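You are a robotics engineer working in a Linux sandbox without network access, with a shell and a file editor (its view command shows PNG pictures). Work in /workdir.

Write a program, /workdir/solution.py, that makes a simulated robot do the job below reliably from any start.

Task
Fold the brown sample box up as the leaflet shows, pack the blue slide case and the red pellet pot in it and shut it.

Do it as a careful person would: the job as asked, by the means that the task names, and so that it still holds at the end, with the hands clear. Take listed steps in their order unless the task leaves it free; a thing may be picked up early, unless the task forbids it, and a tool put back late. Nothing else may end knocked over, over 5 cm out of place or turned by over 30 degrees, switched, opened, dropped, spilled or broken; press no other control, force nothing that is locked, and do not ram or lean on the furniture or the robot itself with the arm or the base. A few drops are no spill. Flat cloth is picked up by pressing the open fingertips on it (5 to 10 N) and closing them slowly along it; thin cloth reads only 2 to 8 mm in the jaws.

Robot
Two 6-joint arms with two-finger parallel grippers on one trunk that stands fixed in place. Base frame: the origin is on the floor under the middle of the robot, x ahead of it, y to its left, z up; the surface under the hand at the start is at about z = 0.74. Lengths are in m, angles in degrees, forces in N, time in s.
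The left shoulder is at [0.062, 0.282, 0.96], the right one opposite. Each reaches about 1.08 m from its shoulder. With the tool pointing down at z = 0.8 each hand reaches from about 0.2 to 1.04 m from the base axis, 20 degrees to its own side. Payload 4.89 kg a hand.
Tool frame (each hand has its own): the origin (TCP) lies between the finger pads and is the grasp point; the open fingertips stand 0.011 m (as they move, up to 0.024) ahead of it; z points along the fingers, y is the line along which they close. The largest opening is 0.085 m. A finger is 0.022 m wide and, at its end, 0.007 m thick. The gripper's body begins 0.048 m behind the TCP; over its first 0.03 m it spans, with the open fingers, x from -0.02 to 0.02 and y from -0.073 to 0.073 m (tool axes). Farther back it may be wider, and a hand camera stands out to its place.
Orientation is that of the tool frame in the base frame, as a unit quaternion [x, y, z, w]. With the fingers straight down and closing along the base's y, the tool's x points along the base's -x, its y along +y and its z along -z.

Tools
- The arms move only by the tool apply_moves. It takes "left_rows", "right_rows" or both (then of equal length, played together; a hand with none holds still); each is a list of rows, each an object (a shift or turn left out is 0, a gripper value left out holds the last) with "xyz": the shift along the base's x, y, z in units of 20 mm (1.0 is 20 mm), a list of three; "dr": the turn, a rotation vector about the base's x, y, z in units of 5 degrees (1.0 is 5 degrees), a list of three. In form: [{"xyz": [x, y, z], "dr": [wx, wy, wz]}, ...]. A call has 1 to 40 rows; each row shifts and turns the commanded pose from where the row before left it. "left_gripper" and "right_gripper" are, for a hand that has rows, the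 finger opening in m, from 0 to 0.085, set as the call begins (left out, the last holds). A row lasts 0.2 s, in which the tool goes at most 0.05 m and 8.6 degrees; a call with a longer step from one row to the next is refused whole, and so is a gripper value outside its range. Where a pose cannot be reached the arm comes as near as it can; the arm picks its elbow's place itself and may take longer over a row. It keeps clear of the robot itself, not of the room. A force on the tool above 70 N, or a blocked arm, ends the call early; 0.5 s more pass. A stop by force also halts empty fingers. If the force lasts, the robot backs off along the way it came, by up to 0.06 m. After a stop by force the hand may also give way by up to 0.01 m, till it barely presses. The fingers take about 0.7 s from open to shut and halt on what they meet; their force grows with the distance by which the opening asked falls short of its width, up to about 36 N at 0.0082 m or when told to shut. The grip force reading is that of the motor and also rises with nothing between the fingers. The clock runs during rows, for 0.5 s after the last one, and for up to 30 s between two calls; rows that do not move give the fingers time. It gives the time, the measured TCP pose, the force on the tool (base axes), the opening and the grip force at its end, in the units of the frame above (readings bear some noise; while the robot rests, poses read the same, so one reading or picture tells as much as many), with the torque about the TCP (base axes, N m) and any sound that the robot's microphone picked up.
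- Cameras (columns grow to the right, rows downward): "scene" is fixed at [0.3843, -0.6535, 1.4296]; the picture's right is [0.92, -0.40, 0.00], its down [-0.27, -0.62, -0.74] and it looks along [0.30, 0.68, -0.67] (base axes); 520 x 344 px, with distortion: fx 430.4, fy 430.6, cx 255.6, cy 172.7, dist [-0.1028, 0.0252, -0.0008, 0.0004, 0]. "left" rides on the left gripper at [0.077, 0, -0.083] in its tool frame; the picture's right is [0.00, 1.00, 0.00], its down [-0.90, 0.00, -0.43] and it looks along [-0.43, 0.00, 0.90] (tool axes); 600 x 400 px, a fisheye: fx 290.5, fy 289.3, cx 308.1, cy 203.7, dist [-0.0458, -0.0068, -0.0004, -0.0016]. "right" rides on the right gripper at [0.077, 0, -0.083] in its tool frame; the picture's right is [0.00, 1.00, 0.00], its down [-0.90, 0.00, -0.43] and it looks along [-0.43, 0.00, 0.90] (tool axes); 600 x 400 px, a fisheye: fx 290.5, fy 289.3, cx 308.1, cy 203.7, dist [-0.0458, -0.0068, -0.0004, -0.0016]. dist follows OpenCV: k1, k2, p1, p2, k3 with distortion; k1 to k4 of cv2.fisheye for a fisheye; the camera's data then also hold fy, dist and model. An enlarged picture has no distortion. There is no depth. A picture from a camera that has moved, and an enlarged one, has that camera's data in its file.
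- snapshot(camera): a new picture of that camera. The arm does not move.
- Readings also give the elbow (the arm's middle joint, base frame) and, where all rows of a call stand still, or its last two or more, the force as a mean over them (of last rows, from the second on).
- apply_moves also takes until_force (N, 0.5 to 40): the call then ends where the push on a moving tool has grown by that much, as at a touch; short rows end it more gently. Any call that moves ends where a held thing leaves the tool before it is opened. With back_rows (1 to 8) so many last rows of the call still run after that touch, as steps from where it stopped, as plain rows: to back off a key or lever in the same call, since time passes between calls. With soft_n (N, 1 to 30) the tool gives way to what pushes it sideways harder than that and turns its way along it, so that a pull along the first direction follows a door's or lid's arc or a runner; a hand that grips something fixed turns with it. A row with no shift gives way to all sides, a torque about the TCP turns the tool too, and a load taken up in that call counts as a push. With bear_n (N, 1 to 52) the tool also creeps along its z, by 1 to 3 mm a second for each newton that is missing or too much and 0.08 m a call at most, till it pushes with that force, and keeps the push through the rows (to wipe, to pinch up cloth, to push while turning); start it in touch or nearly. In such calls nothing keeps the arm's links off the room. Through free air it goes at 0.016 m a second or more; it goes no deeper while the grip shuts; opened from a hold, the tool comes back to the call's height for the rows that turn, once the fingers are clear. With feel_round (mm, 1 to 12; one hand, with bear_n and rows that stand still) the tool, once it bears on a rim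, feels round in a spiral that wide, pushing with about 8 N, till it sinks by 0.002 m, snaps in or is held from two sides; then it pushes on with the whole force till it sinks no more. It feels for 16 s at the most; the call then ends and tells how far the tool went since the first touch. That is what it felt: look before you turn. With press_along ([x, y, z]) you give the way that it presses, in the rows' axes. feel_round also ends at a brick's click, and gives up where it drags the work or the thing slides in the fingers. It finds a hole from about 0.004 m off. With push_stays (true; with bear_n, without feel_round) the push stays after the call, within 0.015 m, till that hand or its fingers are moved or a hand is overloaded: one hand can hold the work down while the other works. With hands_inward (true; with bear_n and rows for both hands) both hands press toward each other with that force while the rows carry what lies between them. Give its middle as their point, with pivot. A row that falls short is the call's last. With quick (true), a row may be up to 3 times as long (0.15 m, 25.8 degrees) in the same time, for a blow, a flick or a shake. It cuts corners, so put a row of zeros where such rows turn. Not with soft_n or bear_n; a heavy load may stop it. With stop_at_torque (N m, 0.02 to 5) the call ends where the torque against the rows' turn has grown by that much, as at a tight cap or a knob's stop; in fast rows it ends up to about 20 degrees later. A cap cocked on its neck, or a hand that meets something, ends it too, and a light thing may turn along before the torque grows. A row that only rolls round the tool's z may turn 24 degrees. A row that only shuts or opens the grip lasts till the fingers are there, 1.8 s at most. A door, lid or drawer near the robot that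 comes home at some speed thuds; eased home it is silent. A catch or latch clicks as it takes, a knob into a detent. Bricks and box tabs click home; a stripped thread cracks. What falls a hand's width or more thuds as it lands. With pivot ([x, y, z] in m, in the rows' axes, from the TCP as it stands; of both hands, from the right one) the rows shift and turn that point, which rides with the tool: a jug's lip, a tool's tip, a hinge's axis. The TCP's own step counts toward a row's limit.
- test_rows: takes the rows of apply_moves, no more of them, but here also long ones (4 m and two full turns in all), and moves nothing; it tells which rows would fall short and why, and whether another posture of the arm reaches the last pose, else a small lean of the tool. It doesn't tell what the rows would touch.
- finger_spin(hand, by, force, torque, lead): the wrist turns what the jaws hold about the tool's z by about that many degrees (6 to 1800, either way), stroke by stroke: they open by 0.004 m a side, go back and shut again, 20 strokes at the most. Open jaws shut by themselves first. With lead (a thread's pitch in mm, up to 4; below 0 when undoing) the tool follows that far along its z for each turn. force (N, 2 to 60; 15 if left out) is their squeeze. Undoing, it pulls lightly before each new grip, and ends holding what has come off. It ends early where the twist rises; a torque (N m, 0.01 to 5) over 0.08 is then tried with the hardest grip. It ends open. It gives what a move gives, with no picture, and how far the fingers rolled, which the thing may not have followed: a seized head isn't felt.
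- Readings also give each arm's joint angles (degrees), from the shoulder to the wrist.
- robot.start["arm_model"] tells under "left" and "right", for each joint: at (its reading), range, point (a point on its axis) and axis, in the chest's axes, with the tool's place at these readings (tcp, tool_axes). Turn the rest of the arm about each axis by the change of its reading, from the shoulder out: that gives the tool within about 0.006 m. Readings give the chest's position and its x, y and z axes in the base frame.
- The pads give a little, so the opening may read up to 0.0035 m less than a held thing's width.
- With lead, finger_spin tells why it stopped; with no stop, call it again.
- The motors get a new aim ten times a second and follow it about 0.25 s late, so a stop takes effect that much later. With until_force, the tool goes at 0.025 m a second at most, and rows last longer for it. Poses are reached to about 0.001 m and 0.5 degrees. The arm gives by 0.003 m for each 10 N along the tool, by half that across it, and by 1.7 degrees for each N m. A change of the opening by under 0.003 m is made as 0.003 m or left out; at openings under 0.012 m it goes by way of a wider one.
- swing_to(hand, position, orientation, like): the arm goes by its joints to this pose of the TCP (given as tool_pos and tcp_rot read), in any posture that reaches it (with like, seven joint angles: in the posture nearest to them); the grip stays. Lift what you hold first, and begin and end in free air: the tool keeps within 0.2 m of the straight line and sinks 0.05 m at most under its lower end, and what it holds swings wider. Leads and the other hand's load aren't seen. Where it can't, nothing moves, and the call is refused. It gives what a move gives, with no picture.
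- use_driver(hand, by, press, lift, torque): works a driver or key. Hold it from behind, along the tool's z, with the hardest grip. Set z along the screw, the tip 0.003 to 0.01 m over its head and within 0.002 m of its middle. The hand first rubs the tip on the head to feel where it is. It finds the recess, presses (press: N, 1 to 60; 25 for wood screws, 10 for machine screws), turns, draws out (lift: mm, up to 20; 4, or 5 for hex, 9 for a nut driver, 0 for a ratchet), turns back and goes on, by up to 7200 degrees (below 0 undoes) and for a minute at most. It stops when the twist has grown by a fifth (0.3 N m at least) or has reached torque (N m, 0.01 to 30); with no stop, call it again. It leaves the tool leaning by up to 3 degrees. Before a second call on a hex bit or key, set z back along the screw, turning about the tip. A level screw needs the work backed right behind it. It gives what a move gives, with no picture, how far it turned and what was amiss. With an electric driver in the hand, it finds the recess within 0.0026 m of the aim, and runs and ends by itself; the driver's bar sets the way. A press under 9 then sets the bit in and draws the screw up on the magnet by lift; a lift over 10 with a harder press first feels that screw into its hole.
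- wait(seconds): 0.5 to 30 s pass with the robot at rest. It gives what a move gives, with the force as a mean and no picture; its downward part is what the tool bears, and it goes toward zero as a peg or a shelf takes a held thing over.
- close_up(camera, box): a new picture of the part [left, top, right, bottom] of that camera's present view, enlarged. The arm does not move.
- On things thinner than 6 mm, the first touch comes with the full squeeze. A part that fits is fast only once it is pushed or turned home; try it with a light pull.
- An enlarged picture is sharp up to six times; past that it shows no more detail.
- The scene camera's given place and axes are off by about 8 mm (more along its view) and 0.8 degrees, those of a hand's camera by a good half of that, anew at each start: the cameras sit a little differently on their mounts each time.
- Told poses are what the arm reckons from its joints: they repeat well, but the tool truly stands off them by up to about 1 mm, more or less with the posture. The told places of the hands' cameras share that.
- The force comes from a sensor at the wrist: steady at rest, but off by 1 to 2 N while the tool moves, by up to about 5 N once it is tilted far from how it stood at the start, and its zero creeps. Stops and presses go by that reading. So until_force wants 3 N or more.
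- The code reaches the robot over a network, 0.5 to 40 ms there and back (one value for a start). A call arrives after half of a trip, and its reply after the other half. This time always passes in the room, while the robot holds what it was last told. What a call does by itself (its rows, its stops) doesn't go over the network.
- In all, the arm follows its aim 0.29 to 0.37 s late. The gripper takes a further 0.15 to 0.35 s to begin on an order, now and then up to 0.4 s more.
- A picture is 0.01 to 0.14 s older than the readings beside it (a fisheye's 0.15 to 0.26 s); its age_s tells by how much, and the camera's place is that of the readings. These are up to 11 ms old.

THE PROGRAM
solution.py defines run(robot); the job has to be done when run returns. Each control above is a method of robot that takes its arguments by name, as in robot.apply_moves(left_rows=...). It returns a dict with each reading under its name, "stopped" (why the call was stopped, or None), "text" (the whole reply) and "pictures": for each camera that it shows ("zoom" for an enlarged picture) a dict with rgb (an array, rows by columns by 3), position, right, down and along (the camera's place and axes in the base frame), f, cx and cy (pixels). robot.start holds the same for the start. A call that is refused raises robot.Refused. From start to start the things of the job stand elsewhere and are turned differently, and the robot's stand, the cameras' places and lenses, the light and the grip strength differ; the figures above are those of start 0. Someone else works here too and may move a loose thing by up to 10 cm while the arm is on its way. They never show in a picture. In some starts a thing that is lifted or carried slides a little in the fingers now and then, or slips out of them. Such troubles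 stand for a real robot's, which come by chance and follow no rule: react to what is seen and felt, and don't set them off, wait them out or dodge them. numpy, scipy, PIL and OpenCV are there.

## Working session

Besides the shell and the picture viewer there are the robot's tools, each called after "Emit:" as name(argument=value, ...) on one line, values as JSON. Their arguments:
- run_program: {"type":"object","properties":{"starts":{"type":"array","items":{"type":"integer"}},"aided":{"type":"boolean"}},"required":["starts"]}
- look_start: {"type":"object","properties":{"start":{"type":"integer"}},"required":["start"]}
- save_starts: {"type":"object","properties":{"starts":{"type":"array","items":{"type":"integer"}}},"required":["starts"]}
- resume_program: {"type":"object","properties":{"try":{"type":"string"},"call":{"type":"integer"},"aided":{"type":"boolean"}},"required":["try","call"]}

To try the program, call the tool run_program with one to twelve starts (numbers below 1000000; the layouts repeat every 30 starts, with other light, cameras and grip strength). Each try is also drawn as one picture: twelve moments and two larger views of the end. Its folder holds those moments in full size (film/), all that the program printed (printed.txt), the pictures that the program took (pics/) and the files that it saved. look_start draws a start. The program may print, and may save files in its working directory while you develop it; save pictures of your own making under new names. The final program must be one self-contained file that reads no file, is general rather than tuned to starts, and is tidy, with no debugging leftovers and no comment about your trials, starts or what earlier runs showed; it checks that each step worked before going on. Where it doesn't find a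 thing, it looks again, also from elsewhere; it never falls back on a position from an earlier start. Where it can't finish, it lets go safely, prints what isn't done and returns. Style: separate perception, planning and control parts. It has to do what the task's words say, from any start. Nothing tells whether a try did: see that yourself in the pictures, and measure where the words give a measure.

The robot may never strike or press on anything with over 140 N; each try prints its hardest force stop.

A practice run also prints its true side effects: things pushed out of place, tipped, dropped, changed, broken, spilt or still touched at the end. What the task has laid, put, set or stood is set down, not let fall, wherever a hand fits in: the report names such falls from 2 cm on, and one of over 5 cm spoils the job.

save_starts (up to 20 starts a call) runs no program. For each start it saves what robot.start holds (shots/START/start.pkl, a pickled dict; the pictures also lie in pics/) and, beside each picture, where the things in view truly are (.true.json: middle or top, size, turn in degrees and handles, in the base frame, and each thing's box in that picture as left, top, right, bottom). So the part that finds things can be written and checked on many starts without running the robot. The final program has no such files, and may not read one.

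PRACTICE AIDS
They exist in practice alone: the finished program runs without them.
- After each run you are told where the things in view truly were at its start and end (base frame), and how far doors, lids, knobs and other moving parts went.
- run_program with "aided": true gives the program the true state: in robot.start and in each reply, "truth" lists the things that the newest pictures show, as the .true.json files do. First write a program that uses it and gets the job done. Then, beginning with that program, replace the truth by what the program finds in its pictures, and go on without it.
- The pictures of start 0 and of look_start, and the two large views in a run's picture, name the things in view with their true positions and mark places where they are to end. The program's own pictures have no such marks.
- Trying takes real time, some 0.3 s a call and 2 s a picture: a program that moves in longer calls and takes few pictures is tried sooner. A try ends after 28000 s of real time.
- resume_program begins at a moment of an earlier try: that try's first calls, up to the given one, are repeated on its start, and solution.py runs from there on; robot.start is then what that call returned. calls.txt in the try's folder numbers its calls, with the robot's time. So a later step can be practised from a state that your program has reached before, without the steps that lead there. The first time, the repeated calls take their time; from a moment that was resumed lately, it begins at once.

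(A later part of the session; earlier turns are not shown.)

```bash
cd /workdir && wc -l src/*.py && ls runs | tail -20 && cat src/c_planning.py
```

```text
  191 src/a_geometry.py
  331 src/b_perception.py
  295 src/c_planning.py
  439 src/d_control.py
  220 src/e_job.py
 1476 total
044_start7
044_start8
044_start9
045_start10
045_start11
045_start12
045_start5
046_start12
047_start12
048_start12
048_start13
048_start14
048_start15
048_start16
048_start17
049_start16
050_start16
051_start16
052_start16
053_start16
# ======================================================================================
# Planning: tool poses
# ======================================================================================

OPEN = 85.0                                        # widest opening of the fingers
TRAVEL_HEIGHT = 150.0                              # of the fingertips, between two places of work
CLEAR_HEIGHT = 62.0                                # at which they pass over the walls, even with an item


def reach(width):
    """How far the fingertips stand ahead of the TCP at this opening."""
    return 23.7 - 57.15 * (1 - np.sqrt(1 - (width / 114.3 - 0.106) ** 2))


def fingertips(point, along, camera, width=0):
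    """The tool pose with the fingertips' middle at the point and the camera on the given side."""
    x = unit(camera - along * (camera @ along))
    return Pose(point - along * reach(width), np.column_stack([x, np.cross(along, x), along]))


def leaning(toward, angle):
    """Direction of fingers whose hand leans over toward a side."""
    return -(Z * cos(angle) + toward * sin(angle))


def rising(angle):
    """The box's y axis, raised about its x axis."""
    return vec(0, cos(angle), sin(angle))


def camera_side(heading):
    """Heading 0 has the camera toward the robot; the wrist turns almost half round either way."""
    return rotation(Z * heading) @ -X


def heading_and_lean(R):
    axis = np.cross(-Z, R[:, 2])
    lean = unit(axis + 1e-12) * np.degrees(np.arctan2(np.linalg.norm(axis), -R[2, 2]))
    x, y, _ = rotation(-lean) @ R[:, 0]
    return np.degrees(np.arctan2(-y, -x)), lean


def flight(start, goal, height):
    """Up, across and down (table frame), without turning the wrist through the end of its range."""
    (heading0, lean0), (heading1, lean1) = heading_and_lean(start.R), heading_and_lean(goal.R)
    high0, high1 = (vec(*pose.p[:2], max(pose.p[2], height + reach(0))) for pose in (start, goal))
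    across = []
    for t in np.linspace(0, 1, 5):
        upright = fingertips(Z, -Z, camera_side(heading0 + t * (heading1 - heading0))).R
        across.append(Pose(high0 + t * (high1 - high0), rotation(lean0 + t * (lean1 - lean0)) @ upright))
    return across + [goal]


def views_of(middle, heading=90, height=210, apart=110):
    """Both hands over a place, each on its own side, with their cameras turned outward."""
    return {hand: fingertips(vec(middle[0], middle[1] - s * apart, height), -Z, camera_side(s * heading), OPEN)
            for hand, s in SIDE.items()}


SURVEY_VIEWS = views_of((430, 0), heading=0, height=350, apart=220)
PARKED = views_of((450, 50), heading=0, height=280, apart=350)


@dataclass(frozen=True)
class Hinge:
    """A crease of a panel that lies flat, worked by the inner face of the outer finger."""
    point: np.ndarray
    outward: np.ndarray
    length: float
    camera: np.ndarray

    def direction(self, angle):
        return self.outward * cos(angle) + Z * sin(angle)

    def at(self, radius, angle, offset=0):
        return self.point + radius * self.direction(angle) + offset * self.direction(angle + 90)

    def pad(self, point, slant, width):
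        """The outer fingertip at the point; slant 90 is upright, less leans outward."""
        return fingertips(point + self.direction(slant + 90) * width / 2, -self.direction(slant), self.camera, width)

    def push(self, angle, width):
        """The outer finger behind the panel, bending it to the angle."""
        slant = np.interp(angle, (60, 77, 130, 180), (65, 82, 82, 102))
        edge = self.at(self.length, angle, -CARD / 2)
        return self.pad(edge - 10 * self.direction(max(angle, slant)), slant, width)


@dataclass(frozen=True)
class Fold:
    """How a flat panel is creased. Card springs back, so it is bent well past its resting angle."""
    hand: str
    hinge: Hinge
    held_at: np.ndarray
    held_from: np.ndarray
    hold_force: float
    edge_force: float
    overbend: float
    rests_at: float


def plan_folds():
    folds = {"flap": Fold("left", Hinge(vec(-15, 230.6, CARD / 2), Y, 33, -X), vec(15, 128, CARD), X, 35, 19, 134, 64)}
    for hand, s in SIDE.items():
        folds[hand + " side"] = Fold(hand, Hinge(vec(s * 91.5, 0, CARD / 2), s * X, 41.5, -Y),
                                     vec(-s * 50, 0, CARD), -s * X, 30, 15, 140, 68)
        folds[hand + " wing"] = Fold(hand, Hinge(vec(s * 87, 180, CARD / 2), s * X, 33, -Y),
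                                     vec(-s * 45, 170, CARD), -s * X, 30, 16, 176, 83)
    return folds


FOLDS = plan_folds()
EAR_OVERBEND, EAR_REST, BACK_WALL_REST = 140, 81, 35
TRAY_ANGLES = {"left side": 89, "right side": 89, "left front ear": 90, "right front ear": 90,
               "front wall": 89, "wall top": 86, "inner wall": 93}
FRONT_CREASES = ("front wall", "wall top", "inner wall", "left side", "right side")


def holding_down(fold, above, slope=0):
    """Shut fingers over the held place, leaning away from the working hand; a lid may stand at a slope."""
    place = Pose.turn(X, slope, BACK_CREASE).apply(fold.held_at)
    return fingertips(place + Z * (above + 4.6 + 6.5 * np.tan(np.radians(slope))), leaning(fold.held_from, 25), fold.held_from)


def ear_push(hand, end, side_angle, angle):
    """Upright shut fingers behind the front (end -1) or back (end 1) ear of the hand's side wall."""
    side = FOLDS[hand + " side"].hinge
    slope = side_angle + np.interp(angle, (60, 120, 180), (8, 0, -5))
    along, inward = end * Y, side.direction(slope + 90)
    x, y, _ = (side.at(20, slope) + along * (63.2 + 33 * cos(angle) + 9.5 * sin(angle))
               + inward * (33 * sin(angle) - 9.5 * cos(angle)))
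    return fingertips(vec(x, y, 12), -Z, side.outward)


FRONT = Hinge(vec(20, -66.5, CARD / 2), -Y, 87, X)
FRONT_RAISING = [FRONT.pad(FRONT.at(radius, angle), 65, 50) for radius, angle in
                 ((79, 8), (77, 18), (74, 30), (71, 45), (68, 60), (68, 75), (70, 90))]
FRONT_ROLLING = [FRONT.pad(vec(35, -60, 44) + 32 * rising(angle), slant, 50) for angle, slant in
                 ((90, 70), (70, 78), (50, 86), (32, 94), (16, 100))]


def straddle(outer, inner):
    """The left hand's pose and opening with its fingertips (y, z) on both sides of the front wall."""
    a, b = vec(-45, *outer), vec(-45, *inner)
    width = np.linalg.norm(b - a)
    return fingertips((a + b) / 2, np.cross((b - a) / width, X), -X, width), width


FRONT_TUCKING = [straddle(*tips) for tips in (
    ((-72, 27), (-31, 50)), ((-70, 24), (-28, 42)), ((-69, 20), (-27, 31)), ((-68.5, 14), (-29, 20)),
    ((-68, 9), (-33, 12)), ((-68, 7), (-39, 7)), ((-68, 6), (-46, 6)), ((-68, 6), (-58, 6)))]


def on_wall_top(above, angle=90):
    """The right hand's shut fingers over the top of the front wall, which stands at this angle."""
    return Pose.turn(X, 90 - angle, FRONT.point) @ fingertips(vec(30, -61, 49 + above), leaning(X, 25), X)


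def side_grip(hand, y, z, lean=0):
    """A grip on the hand's side wall, leaning toward the front."""
    return fingertips(vec(SIDE[hand] * 91.5, y, z), leaning(-Y, lean), -Y)


def lid_push(wall, slope, radius):
    """Shut fingers on the lid's outer face, with the back wall and the lid at these slopes."""
    lean = np.interp(slope, (47, 68, 90, 112, 122, 142, 148), (45, 42, 38, 30, 25, 25, 20))
    normal = rising(slope - 90)
    point = BACK_CREASE + WALL * rising(wall) + radius * rising(slope) + normal * CARD / 2
    return touching(point, normal, lean)


def touching(point, normal, lean):
    """Shut fingers, leaning toward the lid's side, that just touch a face."""
    up, across = rising(90 - lean), rising(-lean)
    proud = max(half * abs(normal @ across) - back * (normal @ up) for half, back in ((6.5, 0), (13, 6.7)))
    return fingertips(point + normal * proud, -up, -X)


def flap_push(y, z):
    """Shut fingers that come from the front, with their upper edge at (y, z)."""
    return fingertips(vec(0, y - 3.25, z - 5.6), leaning(-Y, 60), -X)


def lies_inside(item, place):
    """Whether an item at this place of the box frame is between the walls."""
    return bool((np.abs(item.outline(place)[:, :2] - (0, 3)) < (94, 66)).all())


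def free_berth(item, packed):
    """A place in the box with room for the item and the fingers beside those packed, or None."""
    taken = np.vstack([np.empty((0, 3))] + [other.outline(place) for other, place in packed.items()])
    needed = (item.length / 2 + 4, item.width / 2 + 20)
    for x in sorted(range(-60, 61, 5), key=lambda x: abs(x - item.berth)):
        place = (x, 2, 0 if item.is_round else 90)
        if not (np.abs(Pose.on_table(*place).inverse().apply(taken)[:, :2]) < needed).all(axis=1).any():
            return place
    return None


def item_grip(x, y, heading, height):
    """Upright fingers that close across an item whose long side has this heading."""
    return fingertips(vec(x, y, height), -Z, camera_side(wrap(2 * heading) / 2), 40)


# ======================================================================================
# Planning: where the box is worked on and how it gets there
# ======================================================================================

@dataclass(frozen=True)
class Stage:
    """What a stage of the work asks of the box's place."""
    best: tuple                                    # x, y, yaw at which both arms work best
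    half_outline: tuple                            # of the area that the box and the hands need
    wrists: tuple                                  # the left and right wrists' most awkward places

    @property
    def outline(self):
        mirrored = [(-x, y) for x, y in reversed(self.half_outline)]
        return along_outline([*self.half_outline, *mirrored], 20)[0]


TRAY_STAGE = Stage((495, 150, -72), ((110, -160), (170, -40), (170, 40), (122, 215), (72, 266)),
                   ((-60, -170), (170, 110)))
LID_STAGE = Stage((485, 150, -72), ((100, -70), (100, 90), (165, 150), (165, 210), (70, 315)),
                  ((-91, -130), (237, 180)))
PACKING_STAGE = Stage((520, 100, 0), ((110, -90), (110, 265)), ((0, 440), (35, 0)))
ARM_FEET = vec((60, 420), (60, -420))
WRIST_RANGE = (290, 815)                           # from an arm's foot, seen from above
FLOOR_CORNERS = np.array([(x, y, 0) for x, y in PANELS["floor"][3]])
BLANK_OUTLINE = along_outline(cv2.convexHull(np.vstack(PRISMS)[:, :2].astype(np.float32))[:, 0], 20)[0]
DRAG_POINTS = np.array([(s * x, y, CARD) for s in (-1, 1) for x, y in ((103, 190), (112, -88), (112, 88))]
                       + [(0, 245, CARD), (0, -130, CARD)])


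def placed(poses, points):
    """The points of the box frame for each of many poses (x, y, yaw)."""
    x, y, yaw = (poses[..., k, None] for k in range(3))
    return np.stack([x + points[:, 0] * cos(yaw) - points[:, 1] * sin(yaw),
                     y + points[:, 0] * sin(yaw) + points[:, 1] * cos(yaw)], axis=-1)


def awkwardness(room, poses, outline, margin):
    """By how much the outline comes too near to other things, or the floor to the table's edge."""
    overhang = room.edge + 15 - placed(poses, FLOOR_CORNERS)[..., 0].min(axis=-1)
    return np.maximum(0, margin - room.clearance(placed(poses, outline))) + np.maximum(0, overhang)


def drawback(room, stage, poses):
    """How ill the poses suit a stage."""
    radii = np.linalg.norm(placed(poses, vec(*stage.wrists)) - ARM_FEET, axis=-1)
    strain = np.abs(radii - np.clip(radii, *WRIST_RANGE)).sum(axis=-1)
    offsets = poses - stage.best
    return (np.hypot(offsets[..., 0] / 60, offsets[..., 1] / 70) ** 2 + (wrap(offsets[..., 2]) / 15) ** 2
            + (strain + awkwardness(room, poses, stage.outline, 25)) / 3)


def choose_spot(room, stage):
    spots = vec(*stage.best) + list(product(range(-120, 121, 10), range(-100, 161, 10), range(-24, 25, 6)))
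    return spots[drawback(room, stage, spots).argmin()]


def is_good_enough(room, stage, box, spot):
    pose = vec(box.x, box.y, box.yaw)
    near = np.hypot(*(pose - spot)[:2]) < 8 and abs(wrap(box.yaw - spot[2])) < 3
    return near or drawback(room, stage, pose) < drawback(room, stage, spot) + 0.5


def choose_route(room, box, spot, outline):
    """Poses (x, y, yaw) from the box to the spot, swerving as far as the surroundings require."""
    start = vec(box.x, box.y, spot[2] + wrap(box.yaw - spot[2]))
    t = np.linspace(0, 1, 21)[:, None]
    pivot = (outline.min(axis=0) + outline.max(axis=0))[None] / 2
    ends = placed(np.array([start, spot]), pivot)[:, 0]
    yaws = start[2] + (spot[2] - start[2]) * t
    places = ends[0] + (ends[1] - ends[0]) * t - placed(np.c_[0 * t, 0 * t, yaws], pivot)[:, 0]
    swerves = np.array(list(product(range(-120, 121, 20), range(-120, 121, 20), (0,))))
    routes = np.c_[places, yaws] + swerves[:, None] * np.sin(np.pi * t)
    cost = awkwardness(room, routes, outline, 20).mean(axis=1) + np.linalg.norm(swerves, axis=1) / 40
    return routes[cost.argmin()]


def choose_stroke(room, route):
    """The next stretch of a route for the flat blank, and the point on which each hand presses."""
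    stroke = route[np.abs(route[:, 2] - route[0, 2]) <= 50]
    tracks = placed(stroke, DRAG_POINTS)
    astray = np.maximum(0, room.edge + 20 - tracks[..., 0]) + np.maximum(0, tracks[..., 0] - 700)
    penalty = 5 * astray.max(axis=0)

    def merit(pair):
        apart = tracks[:, pair[0]] - tracks[:, pair[1]]
        return min(apart[:, 1].min(), 220) + np.linalg.norm(apart[0]) - penalty[list(pair)].sum()
    best = max(product(range(len(DRAG_POINTS)), repeat=2), key=merit)
    return stroke, dict(zip(HANDS, DRAG_POINTS[list(best)]))
```

```bash
cd /workdir && cat src/d_control.py
```

```text
# ======================================================================================
# Control: the two hands
# ======================================================================================

class Hands:
    """Moves both hands along poses given in a working frame."""

    def __init__(self, robot):
        self.robot, self.reading = robot, dict(robot.start)
        self.frame = Pose()
        self.commanded = {hand: self.measured(hand) for hand in HANDS}
        self.sounds = ""

    def measured(self, hand):
        position = (np.array(self.reading[hand + "_tool_pos"]) - TABLE) * 1000
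        return Pose(position, Rotation.from_quat(self.reading[hand + "_tcp_rot"]).as_matrix())

    def aim(self, hand):
        return self.frame.inverse() @ self.commanded[hand]

    def force(self, hand):
        return np.array(self.reading[hand + "_wrist_force"]) @ self.frame.R

    def width(self, hand):
        return self.reading[hand + "_gripper_width"] * 1000

    def wait(self, seconds):
        self.reading.update(self.robot.wait(seconds=seconds))

    def split_into_rows(self, waypoints, step):
        rows, last = [], self.commanded
        for goal in waypoints:
            legs = {h: (goal[h].p - last[h].p, rotvec_of(goal[h].R @ last[h].R.T)) for h in HANDS}
            length = max(max(np.linalg.norm(shift) / step, np.linalg.norm(turn) / 8) for shift, turn in legs.values())
            rows += [{h: Pose(last[h].p + t * shift, rotation(t * turn) @ last[h].R) for h, (shift, turn) in legs.items()}
                     for t in np.linspace(0, 1, 2 + int(length))[1:]]
            last = goal
        return rows

    def play(self, rows, widths, options):
        """One call of the robot. Returns why it was stopped, or None."""
        arguments = {hand + "_gripper": float(np.clip(width, 0, OPEN)) / 1000 for hand, width in widths.items()}
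        for hand in HANDS:
            poses = [self.commanded[hand]] + [row[hand] for row in rows]
            arguments[hand + "_rows"] = [{"xyz": ((b.p - a.p) / 20).tolist(), "dr": (rotvec_of(b.R @ a.R.T) / 5).tolist()}
                                         for a, b in zip(poses, poses[1:])]
        reply = self.robot.apply_moves(**arguments, **options)
        self.reading.update(reply)
        self.sounds += str(reply.get("heard") or "")
        self.commanded = {h: self.measured(h) if reply["stopped"] else rows[-1][h] for h in HANDS}
        return reply["stopped"]

    def move(self, paths, step=40, widths=None, **options):
        """Follows the paths together, by at most step a row. Returns whether a touch ended the move."""
        paths = {hand: [self.frame @ pose for pose in path] for hand, path in paths.items()}
        waypoints = [{**self.commanded, **{hand: path[min(i, len(path) - 1)] for hand, path in paths.items()}}
                     for i in range(max(map(len, paths.values())))]
        rows = self.split_into_rows(waypoints, step)
        for _ in range(len(rows) + 3):
            batch, rows = rows[:40], rows[40:]
            stopped = self.play(batch, widths or {}, options)
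            if stopped and "left the tool" in stopped:         # also said when a bent finger straightens
                row = re.search(r"row (\d+)", stopped)
                rows = self.split_into_rows((batch[int(row[1]) if row else 0:] + rows) or batch[-1:], step)
            elif stopped and "until_force" in options:
                return True
            elif stopped:
                break
            if not rows:
                return False
        raise Failure(stopped)

    def one(self, hand, path, step=40, width=None, **options):
        return self.move({hand: path}, step, None if width is None else {hand: width}, **options)

    def grip(self, hand, width, rows=5):
        self.one(hand, [self.aim(hand)] * rows, width=width)

    def press(self, hand, force, unloaded):
        """Lowers a hand that is nearly in touch until it bears down with the force."""
        for _ in range(5):
            lacking = force - (self.force(hand) - unloaded)[2]
            if lacking < 2:
                return
            self.one(hand, [self.aim(hand) + Z * -(1 + lacking / STIFF_ALONG)], step=4)

    def glide(self, paths, widths=None, **options):
        """A move through free air, after which the hands are known to be where they were sent."""
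        for _ in range(3):
            if self.move({hand: path + path[-1:] for hand, path in paths.items()}, widths=widths, **options):
                raise Failure("something is in the way")
            miss = max(np.linalg.norm(self.measured(hand).p - self.commanded[hand].p) for hand in paths)
            self.commanded.update({hand: self.measured(hand) for hand in paths})
            if miss < 3:
                return
            paths = {hand: path[-1:] for hand, path in paths.items()}
        if miss > 15:
            raise Failure(f"a hand fell {miss:.0f} mm short")

    def approach(self, goals):
        """Goes slowly to places that should be free, and no farther than a touch."""
        self.glide({hand: [goal] for hand, goal in goals.items()}, until_force=12)

    def travel(self, goals, widths=None, height=TRAVEL_HEIGHT):
        """Flies over the work at the height and comes down at the goals, slowly at the last."""
        to_frame = self.frame.inverse()
        low = {hand: goal for hand, goal in goals.items() if goal.p[2] < min(height, CLEAR_HEIGHT) + reach(0) - 5}
        ends = {**goals, **{hand: Pose((*goal.p[:2], min(height, CLEAR_HEIGHT) + reach(0)), goal.R)
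                            for hand, goal in low.items()}}
        self.glide({hand: [to_frame @ pose for pose in flight(self.commanded[hand], self.frame @ end, height)]
                    for hand, end in ends.items()}, widths)
        if low:
            self.approach(low)

    def withdraw(self, hands, distance=90):
        """Draws the hands back along their fingers."""
        self.glide({hand: [self.aim(hand) @ Pose(-Z * distance)] for hand in hands})

    def let_go(self):
        """Opens what is gripped a little and draws the low hands out of the work."""
        for hand in HANDS:
            if 1.5 < self.width(hand) < 25:
                self.grip(hand, self.width(hand) + 15)
        low = [hand for hand in HANDS if self.commanded[hand].p[2] < TRAVEL_HEIGHT]
        if low:
            self.withdraw(low)


# ======================================================================================
# Control: skills. Each works in the box frame and leaves the hands in free air.
# ======================================================================================

STIFF_ALONG, STIFF_ACROSS = 3.0, 4.5               # of an arm, N per mm, along and across the tool


def drag_blank(hands, stroke, points):
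    """Slides the flat blank along the stroke under two fingertips."""
    frames = [Pose.on_table(*pose) for pose in stroke]
    middle_yaw = stroke[:, 2].mean()

    def pressing(hand, frame, above):
        camera = frame.R @ camera_side(-middle_yaw)
        return fingertips(frame.apply(points[hand] + Z * above), -Z, camera)

    hands.frame = Pose()
    hands.travel({hand: pressing(hand, frames[0], 6) for hand in HANDS}, dict.fromkeys(HANDS, 0))
    for _ in range(8):                                         # a chattering fingertip is set down afresh
        hands.move({hand: [pressing(hand, frames[0], -3.5)] for hand in HANDS}, step=4)
        if not hands.move({hand: [pressing(hand, frame, -3.5) for frame in frames] for hand in HANDS},
                          step=12, until_force=25):
            break
        gaps = [sum(np.linalg.norm(pressing(hand, frame, 0).p - hands.aim(hand).p) for hand in HANDS) for frame in frames]
        frames = frames[int(np.argmin(gaps)):]
    hands.withdraw(HANDS, 40)


def hold_down(hands, fold, slope=0):
    """Presses the blank onto the table with the other hand, which hovers over the place."""
    holder = OTHER[fold.hand]
    unloaded = hands.force(holder)
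    rocking = [holding_down(fold, 0, angle) for angle in np.arange(slope, 0, -6)]
    hands.one(holder, rocking + [holding_down(fold, -fold.hold_force / STIFF_ALONG)], step=6)
    if (hands.force(holder) - unloaded)[2] < fold.hold_force / 4:
        raise Failure("the holding hand met nothing")
    hands.press(holder, fold.hold_force, unloaded)
    hands.one(holder, [hands.aim(holder) + (hands.force(holder) - unloaded) * (1, 1, 0) / STIFF_ACROSS])


def stop_holding(hands, fold, slope=0):
    """The holding hand rises, and lets a raised lid follow it gently."""
    rocking = [holding_down(fold, 0, angle) for angle in np.arange(0, slope, 6)]
    hands.one(OTHER[fold.hand], rocking + [holding_down(fold, 10, slope)], step=8)
    hands.withdraw([OTHER[fold.hand]], 50)


def edge_pad(hinge, radius, angle, offset):
    """Wide open, the fingers stand against their stop and do not give way to a push from inside."""
    return hinge.pad(hinge.at(radius, angle, offset), 86, OPEN)


def lift_edge(hands, hand, hinge, force):
    """Lifts a flat panel's edge off the table by the friction of the outer pad."""
    unloaded = hands.force(hand)
    for depth in np.arange(-2.0, -7, -1):
        hands.one(hand, [edge_pad(hinge, hinge.length + 8, 0, depth)], step=5)
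        if (hands.force(hand) - unloaded)[2] > 1.5:
            break
    squeeze, push = 0, 0
    for _ in range(6):
        squeeze += (force - push) / STIFF_ACROSS
        hands.one(hand, [edge_pad(hinge, hinge.length - min(squeeze, 10), 0, depth)], step=4)
        push = (hands.force(hand) - unloaded) @ hinge.outward
        if push > force - 1.5:
            break
    else:
        if push < force / 2:
            raise Failure("the panel's edge gave no hold")
    radius = hinge.length - min(squeeze, 10)
    hands.one(hand, [edge_pad(hinge, radius, angle, (depth - CARD / 2) / 2) for angle in range(5, 46, 5)], step=4)
    lifted = (hands.force(hand) - unloaded) @ hinge.outward > 2
    hands.one(hand, [edge_pad(hinge, hinge.length + 16, 30, -2)], step=10)
    if not lifted:
        raise Failure("the panel's edge slipped off the pad")


def crease_panel(hands, fold, angle_now, slope, effort):
    """Folds a side, a wing or the flap. The lid may be raised to the slope; the effort scales the forces."""
    hand, hinge, width = fold.hand, fold.hinge, 50
    fold = replace(fold, hold_force=fold.hold_force * effort)
    beside = edge_pad(hinge, hinge.length + 8, 0, 4)
    hands.travel({hand: beside + Z * 4 * slope, OTHER[hand]: holding_down(fold, 10, slope)},
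                 {hand: OPEN, OTHER[hand]: 0})
    hold_down(hands, fold, slope)
    if slope:
        hands.glide({hand: [beside]})
    if angle_now < 15:
        lift_edge(hands, hand, hinge, fold.edge_force * effort)
    hands.one(hand, [hinge.pad(hinge.at(hinge.length + 12, 0, 2), 65, width)] * 3, step=10, width=width)
    under = hinge.pad(hinge.at(hinge.length, 0, 1), 65, width)
    hands.one(hand, [under] + [hinge.push(angle, width) for angle in np.linspace(25, fold.overbend, 14)], step=8)
    hands.one(hand, [hinge.push(angle, width) for angle in fold.overbend * np.linspace(0.92, 0.38, 7)], step=12)
    clear = hands.aim(hand) + hinge.outward * 5
    hands.glide({hand: [clear, clear + Z * (50 + 2 * slope)]})
    stop_holding(hands, fold, slope)


def crease_ears(hands, hand, ends, side_angle):
    """Swings ears of one raised side wall inward."""
    fold = FOLDS[hand + " side"]
    for end in ends:
        beside = ear_push(hand, end, side_angle, 0) + fold.hinge.outward * 22
        if end == ends[0]:
            hands.travel({hand: beside, OTHER[hand]: holding_down(fold, 8)}, dict.fromkeys(HANDS, 0))
            hold_down(hands, fold)
        else:
            hands.travel({hand: beside}, height=70)
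        hands.one(hand, [ear_push(hand, end, side_angle, a) for a in np.linspace(0, EAR_OVERBEND, 14)], step=8)
        hands.one(hand, [ear_push(hand, end, side_angle, a) for a in EAR_OVERBEND * np.linspace(0.88, 0.4, 5)], step=15)
        hands.withdraw([hand], 60)
    stop_holding(hands, fold)


def take_side(hands, hand, grip, outward=0.0):
    """Grips a side wall from above. If the wall leans outward, the fingers draw it upright."""
    astride = grip + X * SIDE[hand] * outward
    hands.glide({hand: [astride @ Pose(-Z * 70)]}, {hand: 45})
    hands.approach({hand: astride})
    hands.one(hand, [grip] * 3, width=18)
    hands.grip(hand, 0)
    if not 1.5 < hands.width(hand) < 6:
        raise Failure("the side wall is not in the fingers")


def release(hands, hand):
    hands.grip(hand, 38)
    hands.withdraw([hand])


def raise_front(hands):
    """The right hand lifts the flat front wall, while the left holds the box by its side."""
    grip = side_grip("left", 10, 8)
    hands.travel({"left": grip + Z * 70, "right": FRONT.pad(FRONT.at(FRONT.length + 15, 0, 30), 65, 50)},
                 {"left": 45, "right": 50})
    take_side(hands, "left", grip, 5.5)
    hands.one("left", [Pose.turn(X, -6.5, BACK_CREASE) @ grip])
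    unloaded = hands.force("right")
    hands.one("right", [FRONT.pad(FRONT.at(FRONT.length + gap, 0, 3.5), 65, 50) for gap in (15, -7)], step=10)
    hands.one("left", [grip + Z * -5], step=6)
    hands.one("right", FRONT_RAISING[:3], step=8)
    if np.linalg.norm(hands.force("right") - unloaded) < 2:
        raise Failure("the front wall is not on the finger")
    hands.one("right", FRONT_RAISING[3:] + FRONT_ROLLING, step=8)
    hands.one("left", [grip])
    release(hands, "left")


def raise_front_again(hands, angle):
    """A front wall that has sprung back to this angle is carried up by its top."""
    grip = side_grip("left", 10, 8)
    hands.travel({"left": grip + Z * 70, "right": on_wall_top(25, angle)}, {"left": 45, "right": 0})
    take_side(hands, "left", grip, 5.5)
    hands.one("right", [on_wall_top(-5, a) for a in np.linspace(angle, 92, 7)], step=6)
    release(hands, "left")


def tuck_front(hands):
    """The left hand pinches the inner wall down over the ears; the right presses its tabs home."""
    astride, width = FRONT_TUCKING[0]
    hands.glide({"left": [astride + Z * 50, astride + Z * 8]}, {"left": width})
    hands.one("left", [astride], step=5)
    hands.glide({"right": [hands.aim("right") + shift for shift in (Z * 10, vec(50, 0, 30))]})
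    take_side(hands, "right", side_grip("right", 0, 12), 5.5)
    for pose, width in FRONT_TUCKING[1:-1]:
        hands.one("left", [pose] * 2, step=5, width=width)
    for _ in range(4):
        hands.one("left", [FRONT_TUCKING[-1][0]] * 5, step=5, width=0)
        if hands.width("left") < 10.5:
            break
        hands.grip("left", hands.width("left") + 4, rows=3)
    else:
        raise Failure("the inner wall does not come upright")
    release(hands, "right")
    hands.travel({"right": on_wall_top(6)}, {"right": 0}, height=80)
    unloaded = hands.force("right")
    hands.sounds = ""
    for force in (15, 25, 35, 35):
        hands.press("right", force, unloaded)
        hands.grip("left", 14)
        if hands.sounds.count("click") >= 2:
            break
        hands.grip("left", 0)
    else:
        raise Failure("the tabs do not click home")
    hands.press("right", 35, unloaded)
    hands.withdraw(["right"], 70)
    release(hands, "left")


CARRYING_GRIP = side_grip("left", 15, 18, 30)


def tipped(angle):
    """The carrying grip with the tray tipped back about the back crease."""
    return Pose.turn(X, -angle, BACK_CREASE) @ CARRYING_GRIP


def move_tray(hands, route, tip):
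    """Grips the tray, which is tipped back by this angle, brings it level and carries it along the route."""
    hands.travel({"left": tipped(tip) @ Pose(-Z * 70), "right": hands.frame.inverse() @ PARKED["right"]}, {"left": 45})
    take_side(hands, "left", tipped(tip))
    hands.one("left", [tipped(angle) for angle in np.linspace(tip, 0, 5)], step=15)
    hands.frame = Pose()
    hands.one("left", [Pose.on_table(*pose) @ (CARRYING_GRIP + Z * 3) for pose in route], step=20)
    hands.frame = Pose.on_table(*route[-1])
    hands.one("left", [CARRYING_GRIP], step=4)
    release(hands, "left")


def crease_back_wall(hands, angle_now):
    """Tips the tray up square to its back wall, while the right hand holds the lid on the table."""
    fold = FOLDS["left wing"]
    hands.travel({"left": tipped(angle_now) @ Pose(-Z * 80), "right": holding_down(fold, 10, angle_now)},
                 {"left": 45, "right": 0})
    hold_down(hands, fold, angle_now)
    take_side(hands, "left", tipped(angle_now))
    hands.one("left", [tipped(angle) + Z * -1 for angle in np.linspace(angle_now, 91, 14)])
    hands.one("left", [tipped(angle) for angle in np.linspace(84, BACK_WALL_REST, 8)])
    release(hands, "left")
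    stop_holding(hands, fold, BACK_WALL_REST)


def holds(hands, item):
    return abs(hands.width("right") - item.width) < 4


def pick_item(hands, item, place):
    """The right hand grips an item that lies at the place (x, y, heading) of the table frame."""
    hands.frame = Pose()
    hands.travel({"right": item_grip(*place, CLEAR_HEIGHT), "left": PARKED["left"]}, {"right": item.width + 24},
                 height=CLEAR_HEIGHT)
    if hands.one("right", [item_grip(*place, 7.5)], step=5, until_force=6):
        raise Failure(f"the fingers met something on the way to the {item.name}")
    hands.grip("right", item.width - 6, rows=6)
    if not holds(hands, item):
        raise Failure(f"the {item.name} is not in the fingers")


def put_item(hands, item, place, highest):
    """Carries the held item over the walls and lets go once it stands, unless it stands too high."""
    hands.travel({"right": item_grip(*place, CLEAR_HEIGHT)}, height=CLEAR_HEIGHT)
    if not holds(hands, item):
        raise Failure(f"the {item.name} slipped out of the fingers")
    if not hands.one("right", [item_grip(*place, 20)], step=5, until_force=5):
        hands.one("right", [item_grip(*place, 2)], step=2, until_force=3)
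    if holds(hands, item) and hands.aim("right").p[2] > item_grip(*place, highest).p[2]:
        raise Failure(f"something is in the way of the {item.name}")
    hands.grip("right", item.width + 14)
    hands.withdraw(["right"])


def carry_item(hands, item, origin, goal):
    """Moves an item. If it cannot be set down at the goal, it is put back."""
    pick_item(hands, item, origin)
    try:
        put_item(hands, item, goal, highest=19)
    except Failure:
        if holds(hands, item):
            put_item(hands, item, origin, highest=CLEAR_HEIGHT)
        raise


STEADYING = touching(vec(0, -57, 44.5), Z, -45)


def swing_lid(hands, wall, lid):
    """The left hand brings the back wall upright and the lid over, while the right holds the box down."""
    walls = np.linspace(max(wall - 8, 20), 90, 5)
    if wall + lid < 65:                                        # lying low, it is lifted by its far end
        slopes = walls + np.maximum(lid, np.interp(walls, (30, 45, 60, 75, 90), (0, 2, 8, 15, 24)))
        path = [lid_push(*place) for place in zip(walls, slopes, (108, 108, 108, 105, 100))]
        path += [lid_push(90, slope, 95) for slope in np.linspace(slopes[-1], 147, 5)]
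        behind = lid_push(walls[0], slopes[0], 150)
    else:                                                      # creased before, it is pushed near its crease
        slopes = np.minimum(walls + lid + np.linspace(0, 10, 5), 147)
        path = [lid_push(*place, 16) for place in zip(walls, slopes)] + [lid_push(90, 147, 20)]
        behind = path[0] + Y * 25
    hands.travel({"left": behind, "right": STEADYING + Z * 6}, dict.fromkeys(HANDS, 0), 190)
    unloaded = hands.force("right")
    hands.one("right", [STEADYING + Z * -3], step=4)
    hands.press("right", 16, unloaded)
    if hands.one("left", path, step=15, until_force=15):
        raise Failure("the lid does not swing freely")
    hands.one("right", [STEADYING + Z * 4, flap_push(-92, 66)], step=10)
    hands.one("left", [lid_push(90, 153, 95)], step=15)


def tuck_flap(hands):
    """The right hand holds the flap back until the lid has carried it behind the front wall."""
    hands.one("left", [lid_push(90, slope, 95) for slope in (157, 161)], step=10)
    hands.one("right", [flap_push(-80, 68), flap_push(-70, 65), flap_push(-53, 61)], step=5)
    blocked = hands.one("left", [lid_push(90, slope, 95) for slope in (165, 169)], step=5, until_force=12)
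    hands.one("right", [flap_push(-70, 62), flap_push(-130, 95)], step=15)
    if blocked:
        raise Failure("the flap does not go behind the front wall")


def shut_lid(hands, wall, lid):
    """Brings the lid down and presses it home. A lid that is only ajar is just pressed."""
    if wall + lid < 160:
        swing_lid(hands, wall, lid)
        tuck_flap(hands)
    else:
        hands.travel({"left": lid_push(90, 158, 95)}, {"left": 0})
    blocked = hands.one("left", [lid_push(90, slope, 95) for slope in (173, 177, 180, 183)], step=4, until_force=12)
    if blocked and hands.aim("left").p[2] > lid_push(90, 177, 95).p[2]:
        raise Failure("the lid does not go home")
    hands.withdraw(["left"], 60)
```

```bash
cd /workdir && cat src/e_job.py && cat src/a_geometry.py
```

```text
# ======================================================================================
# The job
# ======================================================================================

class Job:
    """Takes the leaflet's steps in order, and looks after each whether it has worked."""

    def __init__(self, robot):
        self.robot, self.hands = robot, Hands(robot)
        self.cameras = {hand: Camera() for hand in HANDS}
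        self.box = self.room = None
        self.packed = {}

    def steps(self):
        return [("find the blank", self.find_blank),
                ("slide the blank to where both hands reach it", self.position_blank),
                ("fold the sides up", lambda: self.fold_panels("left side", "right side")),
                ("fold the ears in", self.fold_ears),
                ("fold the front wall up and over", self.fold_front),
                ("fold the back wall up", self.fold_back_wall),
                ("fold the lid's wings and flap", lambda: self.fold_panels("left wing", "right wing", "flap")),
                ("turn the box for packing", lambda: self.position_tray(PACKING_STAGE)),
                *((f"pack the {item.name}", lambda item=item: self.pack(item)) for item in ITEMS),
                ("shut the lid", self.shut)]

    def run(self, first=0):
        steps = self.steps()
        for number, (_, step) in list(enumerate(steps))[first:]:
            try:
                step()
            except (Failure, self.robot.Refused) as trouble:
                print(f"Gave up: {trouble}. Not done:", "; ".join(name for name, _ in steps[number:]))
                self.make_safe()
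                return
        print("The box is folded, packed and shut.")

    def make_safe(self):
        try:
            self.hands.let_go()
        except (Failure, self.robot.Refused) as trouble:
            print(f"The hands could not be drawn back: {trouble}")

    def insist(self, is_done, attempt, check, trouble, tries=4):
        """Repeats an attempt, each followed by a check with the cameras, until the aim is met."""
        for number in range(tries):
            if is_done():
                return
            try:
                if self.box is not None:
                    self.hands.frame = self.box.frame
                attempt(number)
            except Failure as failure:
                print(f"Trying again: {failure}")
                self.hands.let_go()
            check()
        if not is_done():
            raise Failure(trouble)

    # Looking

    def snapshot(self, hand):
        picture = Picture(self.cameras[hand], self.robot.snapshot(camera=hand)["pictures"][hand])
        if picture.camera.table_tint is None:
            learn_table_tint(picture)
        return picture

    def pictures_from(self, views):
        self.hands.frame = Pose()
        self.hands.travel({**PARKED, **views}, dict.fromkeys(views, OPEN), height=190)
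        return [self.snapshot(hand) for hand in views]

    def look(self, expected=None, creases=(), focus=0):
        """Measures the box's pose and the named creases, from over the place y = focus of the box."""
        expected = self.box.bent(expected or {})
        if expected.can_rock:
            creases = list(dict.fromkeys(["back wall", *creases]))
        middle = expected.frame.apply(Y * focus)
        for views in (views_of(middle), views_of(middle - X * 40, 45, 300, 150), SURVEY_VIEWS):
            box = locate_box(self.pictures_from(views), expected, creases)
            if box is not None:
                self.box = box
                return
        raise Failure("the box cannot be made out")

    def angle(self, name):
        return self.box.angles.get(name, 0)

    def find_blank(self):
        for shift in (0, 80, -80):
            survey = self.pictures_from({hand: pose + Y * shift for hand, pose in SURVEY_VIEWS.items()})
            box = find_blank(survey)
            if box is None:
                continue
            middle = box.frame.apply(BLANK_MIDDLE)
            close = self.pictures_from(views_of(middle + X * 20, -40, 170, 130)) + self.pictures_from(views_of(middle))
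            self.box = calibrate(survey + close, box)
            if self.box is not None:
                self.room = Room(survey + close, self.box)
                return
        raise Failure("the blank cannot be made out")

    # Moving the box

    def position_blank(self):
        spot = choose_spot(self.room, TRAY_STAGE)

        def attempt(_):
            stroke, points = choose_stroke(self.room, choose_route(self.room, self.box, spot, BLANK_OUTLINE))
            drag_blank(self.hands, stroke, points)
            self.box = Box(*stroke[-1])
        self.insist(lambda: is_good_enough(self.room, TRAY_STAGE, self.box, spot), attempt,
                    lambda: self.look(focus=BLANK_MIDDLE[1]), "the blank does not follow the hands", tries=9)

    def position_tray(self, stage):
        spot = choose_spot(self.room, stage)

        def attempt(_):
            route = choose_route(self.room, self.box, spot, PACKING_STAGE.outline)
            move_tray(self.hands, route, self.angle("back wall") * self.box.lid_down)
            self.box = Box(*spot, self.box.angles)
        self.insist(lambda: is_good_enough(self.room, stage, self.box, spot) and not self.box.lid_down, attempt,
                    lambda: self.look(focus=60), "the box cannot be moved")

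    # Folding

    def fold_panels(self, *names):
        for name in names:
            fold = FOLDS[name]
            self.insist(lambda: self.angle(name) > fold.rests_at - 20,
                        lambda number: crease_panel(self.hands, fold, self.angle(name), self.angle("back wall"),
                                                    1 + 0.15 * number),
                        lambda: self.look({name: fold.rests_at}, [name], min(fold.hinge.point[1], 150)),
                        f"the {name} does not stay up")

    def fold_ears(self):
        for hand in ("right", "left"):
            ears = {-1: hand + " front ear", 1: hand + " back ear"}

            def open_ends():
                return [end for end, name in ears.items() if self.angle(name) < EAR_REST - 25]
            self.insist(lambda: not open_ends(),
                        lambda _: crease_ears(self.hands, hand, open_ends(), self.angle(hand + " side")),
                        lambda: self.look(dict.fromkeys(ears.values(), EAR_REST), list(ears.values())),
                        f"the {hand} ears do not stay in")

    def fold_front(self):
        locked = False

        def attempt(_):
            nonlocal locked
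            if self.angle("front wall") < 20:
                raise_front(self.hands)
            else:
                raise_front_again(self.hands, self.angle("front wall"))
            tuck_front(self.hands)
            locked = True
        self.insist(lambda: locked, attempt, lambda: self.look(TRAY_ANGLES, () if locked else FRONT_CREASES),
                    "the front wall does not lock")

    def fold_back_wall(self):
        self.position_tray(LID_STAGE)

        def attempt(_):
            crease_back_wall(self.hands, self.angle("back wall"))
            self.box = replace(self.box, lid_down=True)
        self.insist(lambda: self.angle("back wall") > 23, attempt,
                    lambda: self.look({"back wall": BACK_WALL_REST}, ["back wall"], 80), "the back wall does not stay up")

    # Packing and shutting

    def find_item(self, item):
        """Looks for the item from afar, then from straight above it."""
        for views in (SURVEY_VIEWS, views_of((560, -120), 0, 300, 170), views_of((560, -120), 90, 300, 200)):
            for picture in reversed(self.pictures_from(views)):
                found = find_item(picture, item, (self.room.edge, -560), (850, 460))
                if found is not None:
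                    found = self.look_at_item(item, found)
                if found is not None:
                    return found
        raise Failure(f"the {item.name} cannot be found")

    def look_at_item(self, item, place):
        picture, = self.pictures_from({"right": fingertips(vec(place[0] + 50, place[1], 130), -Z, -X, OPEN)})
        return find_item(picture, item, place[:2] - 160, place[:2] + 160)

    def is_packed(self, item, found):
        """Whether the item lies in the box and leaves room for the rest. If so, its place is noted."""
        place = (*self.box.frame.inverse().apply(vec(*found[:2], 0))[:2], found[2] - self.box.yaw)
        packed = {**self.packed, item: place}
        if lies_inside(item, place) and all(free_berth(other, packed) for other in ITEMS if other not in packed):
            self.packed = packed
        return item in self.packed

    def pack(self, item):
        found = self.find_item(item)

        def attempt(number):
            x, y, heading = free_berth(item, self.packed)
            goal = (*self.box.frame.apply(vec(x, y, 0))[:2], self.box.yaw + heading)
            carry_item(self.hands, item, (*found[:2], 80 * (number % 2) if item.is_round else found[2]), goal)

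        def check():
            nonlocal found
            self.look(focus=60)
            found = self.look_at_item(item, self.box.frame.p)
            if found is None:
                found = self.find_item(item)
        self.insist(lambda: self.is_packed(item, found), attempt, check,
                    f"the {item.name} does not get into the box", tries=6)

    def shut(self):
        self.look(focus=60)
        self.insist(lambda: self.angle("back wall") + self.angle("lid") > 168,
                    lambda _: shut_lid(self.hands, self.angle("back wall"), self.angle("lid")),
                    lambda: self.look({"back wall": 90, "lid": 90, "flap": 90}, ["back wall", "lid"]),
                    "the lid does not stay shut")


def run(robot):
    Job(robot).run()
"""Fold the sample box as its leaflet shows, pack the slide case and the pellet pot, and shut it.

Lengths are in mm, angles in degrees, forces in N. The table frame is the robot's base frame
lowered onto the table top. The box frame has its origin under the middle of the box's floor,
x to the box's right and y toward the lid.

Parts: geometry, perception, planning, control, and the job that ties them together.
"""
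import re
from dataclasses import dataclass, field, replace
from itertools import product

import cv2
import numpy as np
from scipy.optimize import least_squares
from scipy.spatial.transform import Rotation

# ======================================================================================
# Geometry
# ======================================================================================

X, Y, Z = np.eye(3)
TABLE = np.array([0.0, 0.0, 0.74])                 # table top in the base frame, m
HANDS = ("left", "right")
OTHER = {"left": "right", "right": "left"}
SIDE = {"left": -1, "right": 1}                    # sign of x in the box frame


class Failure(Exception):
    """A step could not be completed."""


def vec(*values):
    return np.array(values, float)


def unit(v):
    return v / np.linalg.norm(v, axis=-1, keepdims=True)


def sin(angle):
    return np.sin(np.radians(angle))


def cos(angle):
    return np.cos(np.radians(angle))


def wrap(angle):
    return (angle + 180) % 360 - 180


def rotation(rotvec):
    return cv2.Rodrigues(np.radians(np.asarray(rotvec, float)))[0]


def rotvec_of(matrix):
    return np.degrees(Rotation.from_matrix(matrix).as_rotvec())


class Pose:
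    """A rigid transform."""

    def __init__(self, p=(0, 0, 0), R=np.eye(3)):
        self.p, self.R = np.asarray(p, float), R

    @staticmethod
    def turn(axis, angle, about):
        R = rotation(axis * angle)
        return Pose(about - R @ about, R)

    @staticmethod
    def on_table(x, y, yaw):
        return Pose((x, y, 0), rotation(Z * yaw))

    def __matmul__(self, other):
        return Pose(self.p + self.R @ other.p, self.R @ other.R)

    def __add__(self, shift):
        return Pose(self.p + shift, self.R)

    def inverse(self):
        return Pose(-self.p @ self.R, self.R.T)

    def apply(self, points):
        return points @ self.R.T + self.p


def rectangle(x0, x1, y0, y1):
    return [(x0, y0), (x1, y0), (x1, y1), (x0, y1)]


def cutting_pattern():
    """The blank's convex panels, parents first: parent, point on the crease, its axis, outline."""
    panels = {
        "floor": (None, (0, 0), X, rectangle(-91.5, 91.5, -66.5, 66.5)),
        "front wall": ("floor", (0, -66.5), -X, rectangle(-93, 93, -107.5, -66.5)),
        "wall top": ("front wall", (0, -107.5), -X, rectangle(-89.5, 89.5, -114.4, -107.5)),
        "inner wall": ("wall top", (0, -114.4), -X,
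                       [(-89.5, -114.4), (89.5, -114.4), (86, -153.5), (-86, -153.5)]),
        "back wall": ("floor", (0, 66.5), X, rectangle(-91.5, 91.5, 66.5, 107.8)),
        "lid": ("back wall", (0, 107.8), X, rectangle(-88, 88, 107.8, 230.6)),
        "flap": ("lid", (0, 230.6), X, [(-82, 230.6), (82, 230.6), (70, 263.5), (-70, 263.5)]),
    }
    for side, s in SIDE.items():
        for name, parent, (x, y), axis, outline in (
            ("tab", "inner wall", (0, -153.5), -X, rectangle(34, 67, -156.5, -153.5)),
            ("side", "floor", (91.5, 0), -s * Y, rectangle(91.5, 133, -63.5, 63.5)),
            ("front ear", side + " side", (0, -63.2), -X,
             [(94.5, -63.2), (131, -63.2), (131, -96), (121, -116), (94.5, -116)]),
            ("back ear", side + " side", (0, 63.2), X,
             [(94.5, 63.2), (131, 63.2), (131, 92), (121, 111.5), (94.5, 111.5)]),
            ("wing", "lid", (87, 0), -s * Y,
             [(87, 114), (95, 115.5), (100, 119), (111, 133.5), (120, 151), (120, 211), (87, 224)]),
        ):
            panels[f"{side} {name}"] = (parent, (s * x, y), axis, [(s * a, b) for a, b in outline])
    return panels


CARD = 3.0                                         # thickness of the board
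PANELS = cutting_pattern()
BLANK_MIDDLE = vec(0, 53, 0)
BACK_CREASE = vec(0, 66.5, CARD / 2)
WALL = 41.3                                        # from a wall's lower crease to its upper one


def along_outline(outline, spacing):
    """Evenly spaced points on a polygon's sides, and the direction of the side at each."""
    corners = np.array([(x, y, 0.0) for x, y in outline])
    points, directions = [], []
    for a, b in zip(corners, np.roll(corners, -1, axis=0)):
        count = max(1, int(np.linalg.norm(b - a) / spacing))
        points += [a + (b - a) * (i + 0.5) / count for i in range(count)]
        directions += [unit(b - a)] * count
    return np.array(points), np.array(directions)


@dataclass(frozen=True)
class Box:
    """Where the box lies and how far its creases are bent."""
    x: float
    y: float
    yaw: float
    angles: dict = field(default_factory=dict)
    lid_down: bool = False                         # lying on its back wall and lid, the tray raised

    @property
    def frame(self):
        return Pose.on_table(self.x, self.y, self.yaw)

    @property
    def can_rock(self):
        """With its back wall half up, the box lies on either side of the back crease."""
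        return 10 < self.angles.get("back wall", 0) < 70

    def bent(self, angles):
        return replace(self, angles={**self.angles, **angles})

    def panel_frames(self):
        frames = {None: self.frame}
        if self.lid_down:
            frames[None] = self.frame @ Pose.turn(X, -self.angles["back wall"], BACK_CREASE)
        for name, (parent, crease, axis, _) in PANELS.items():
            frames[name] = frames[parent]
            if name in self.angles:
                frames[name] = frames[name] @ Pose.turn(axis, self.angles[name], vec(*crease, CARD / 2))
        return [frames[name] for name in PANELS]


@dataclass(frozen=True)
class Item:
    name: str
    colour: str
    length: float
    width: float
    height: float
    berth: float                                   # x of its place in the box

    @property
    def is_round(self):
        return self.length == self.width

    def outline(self, place):
        """Points round the item, lying at the place (x, y, heading of its long side)."""
        points, _ = along_outline(rectangle(-self.length / 2, self.length / 2, -self.width / 2, self.width / 2), 4)
        return Pose.on_table(*place).apply(unit(points) * self.width / 2 if self.is_round else points)


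ITEMS = (Item("blue slide case", "blue", 84, 32, 18, 35), Item("red pellet pot", "red", 49, 49, 18, -30))
```

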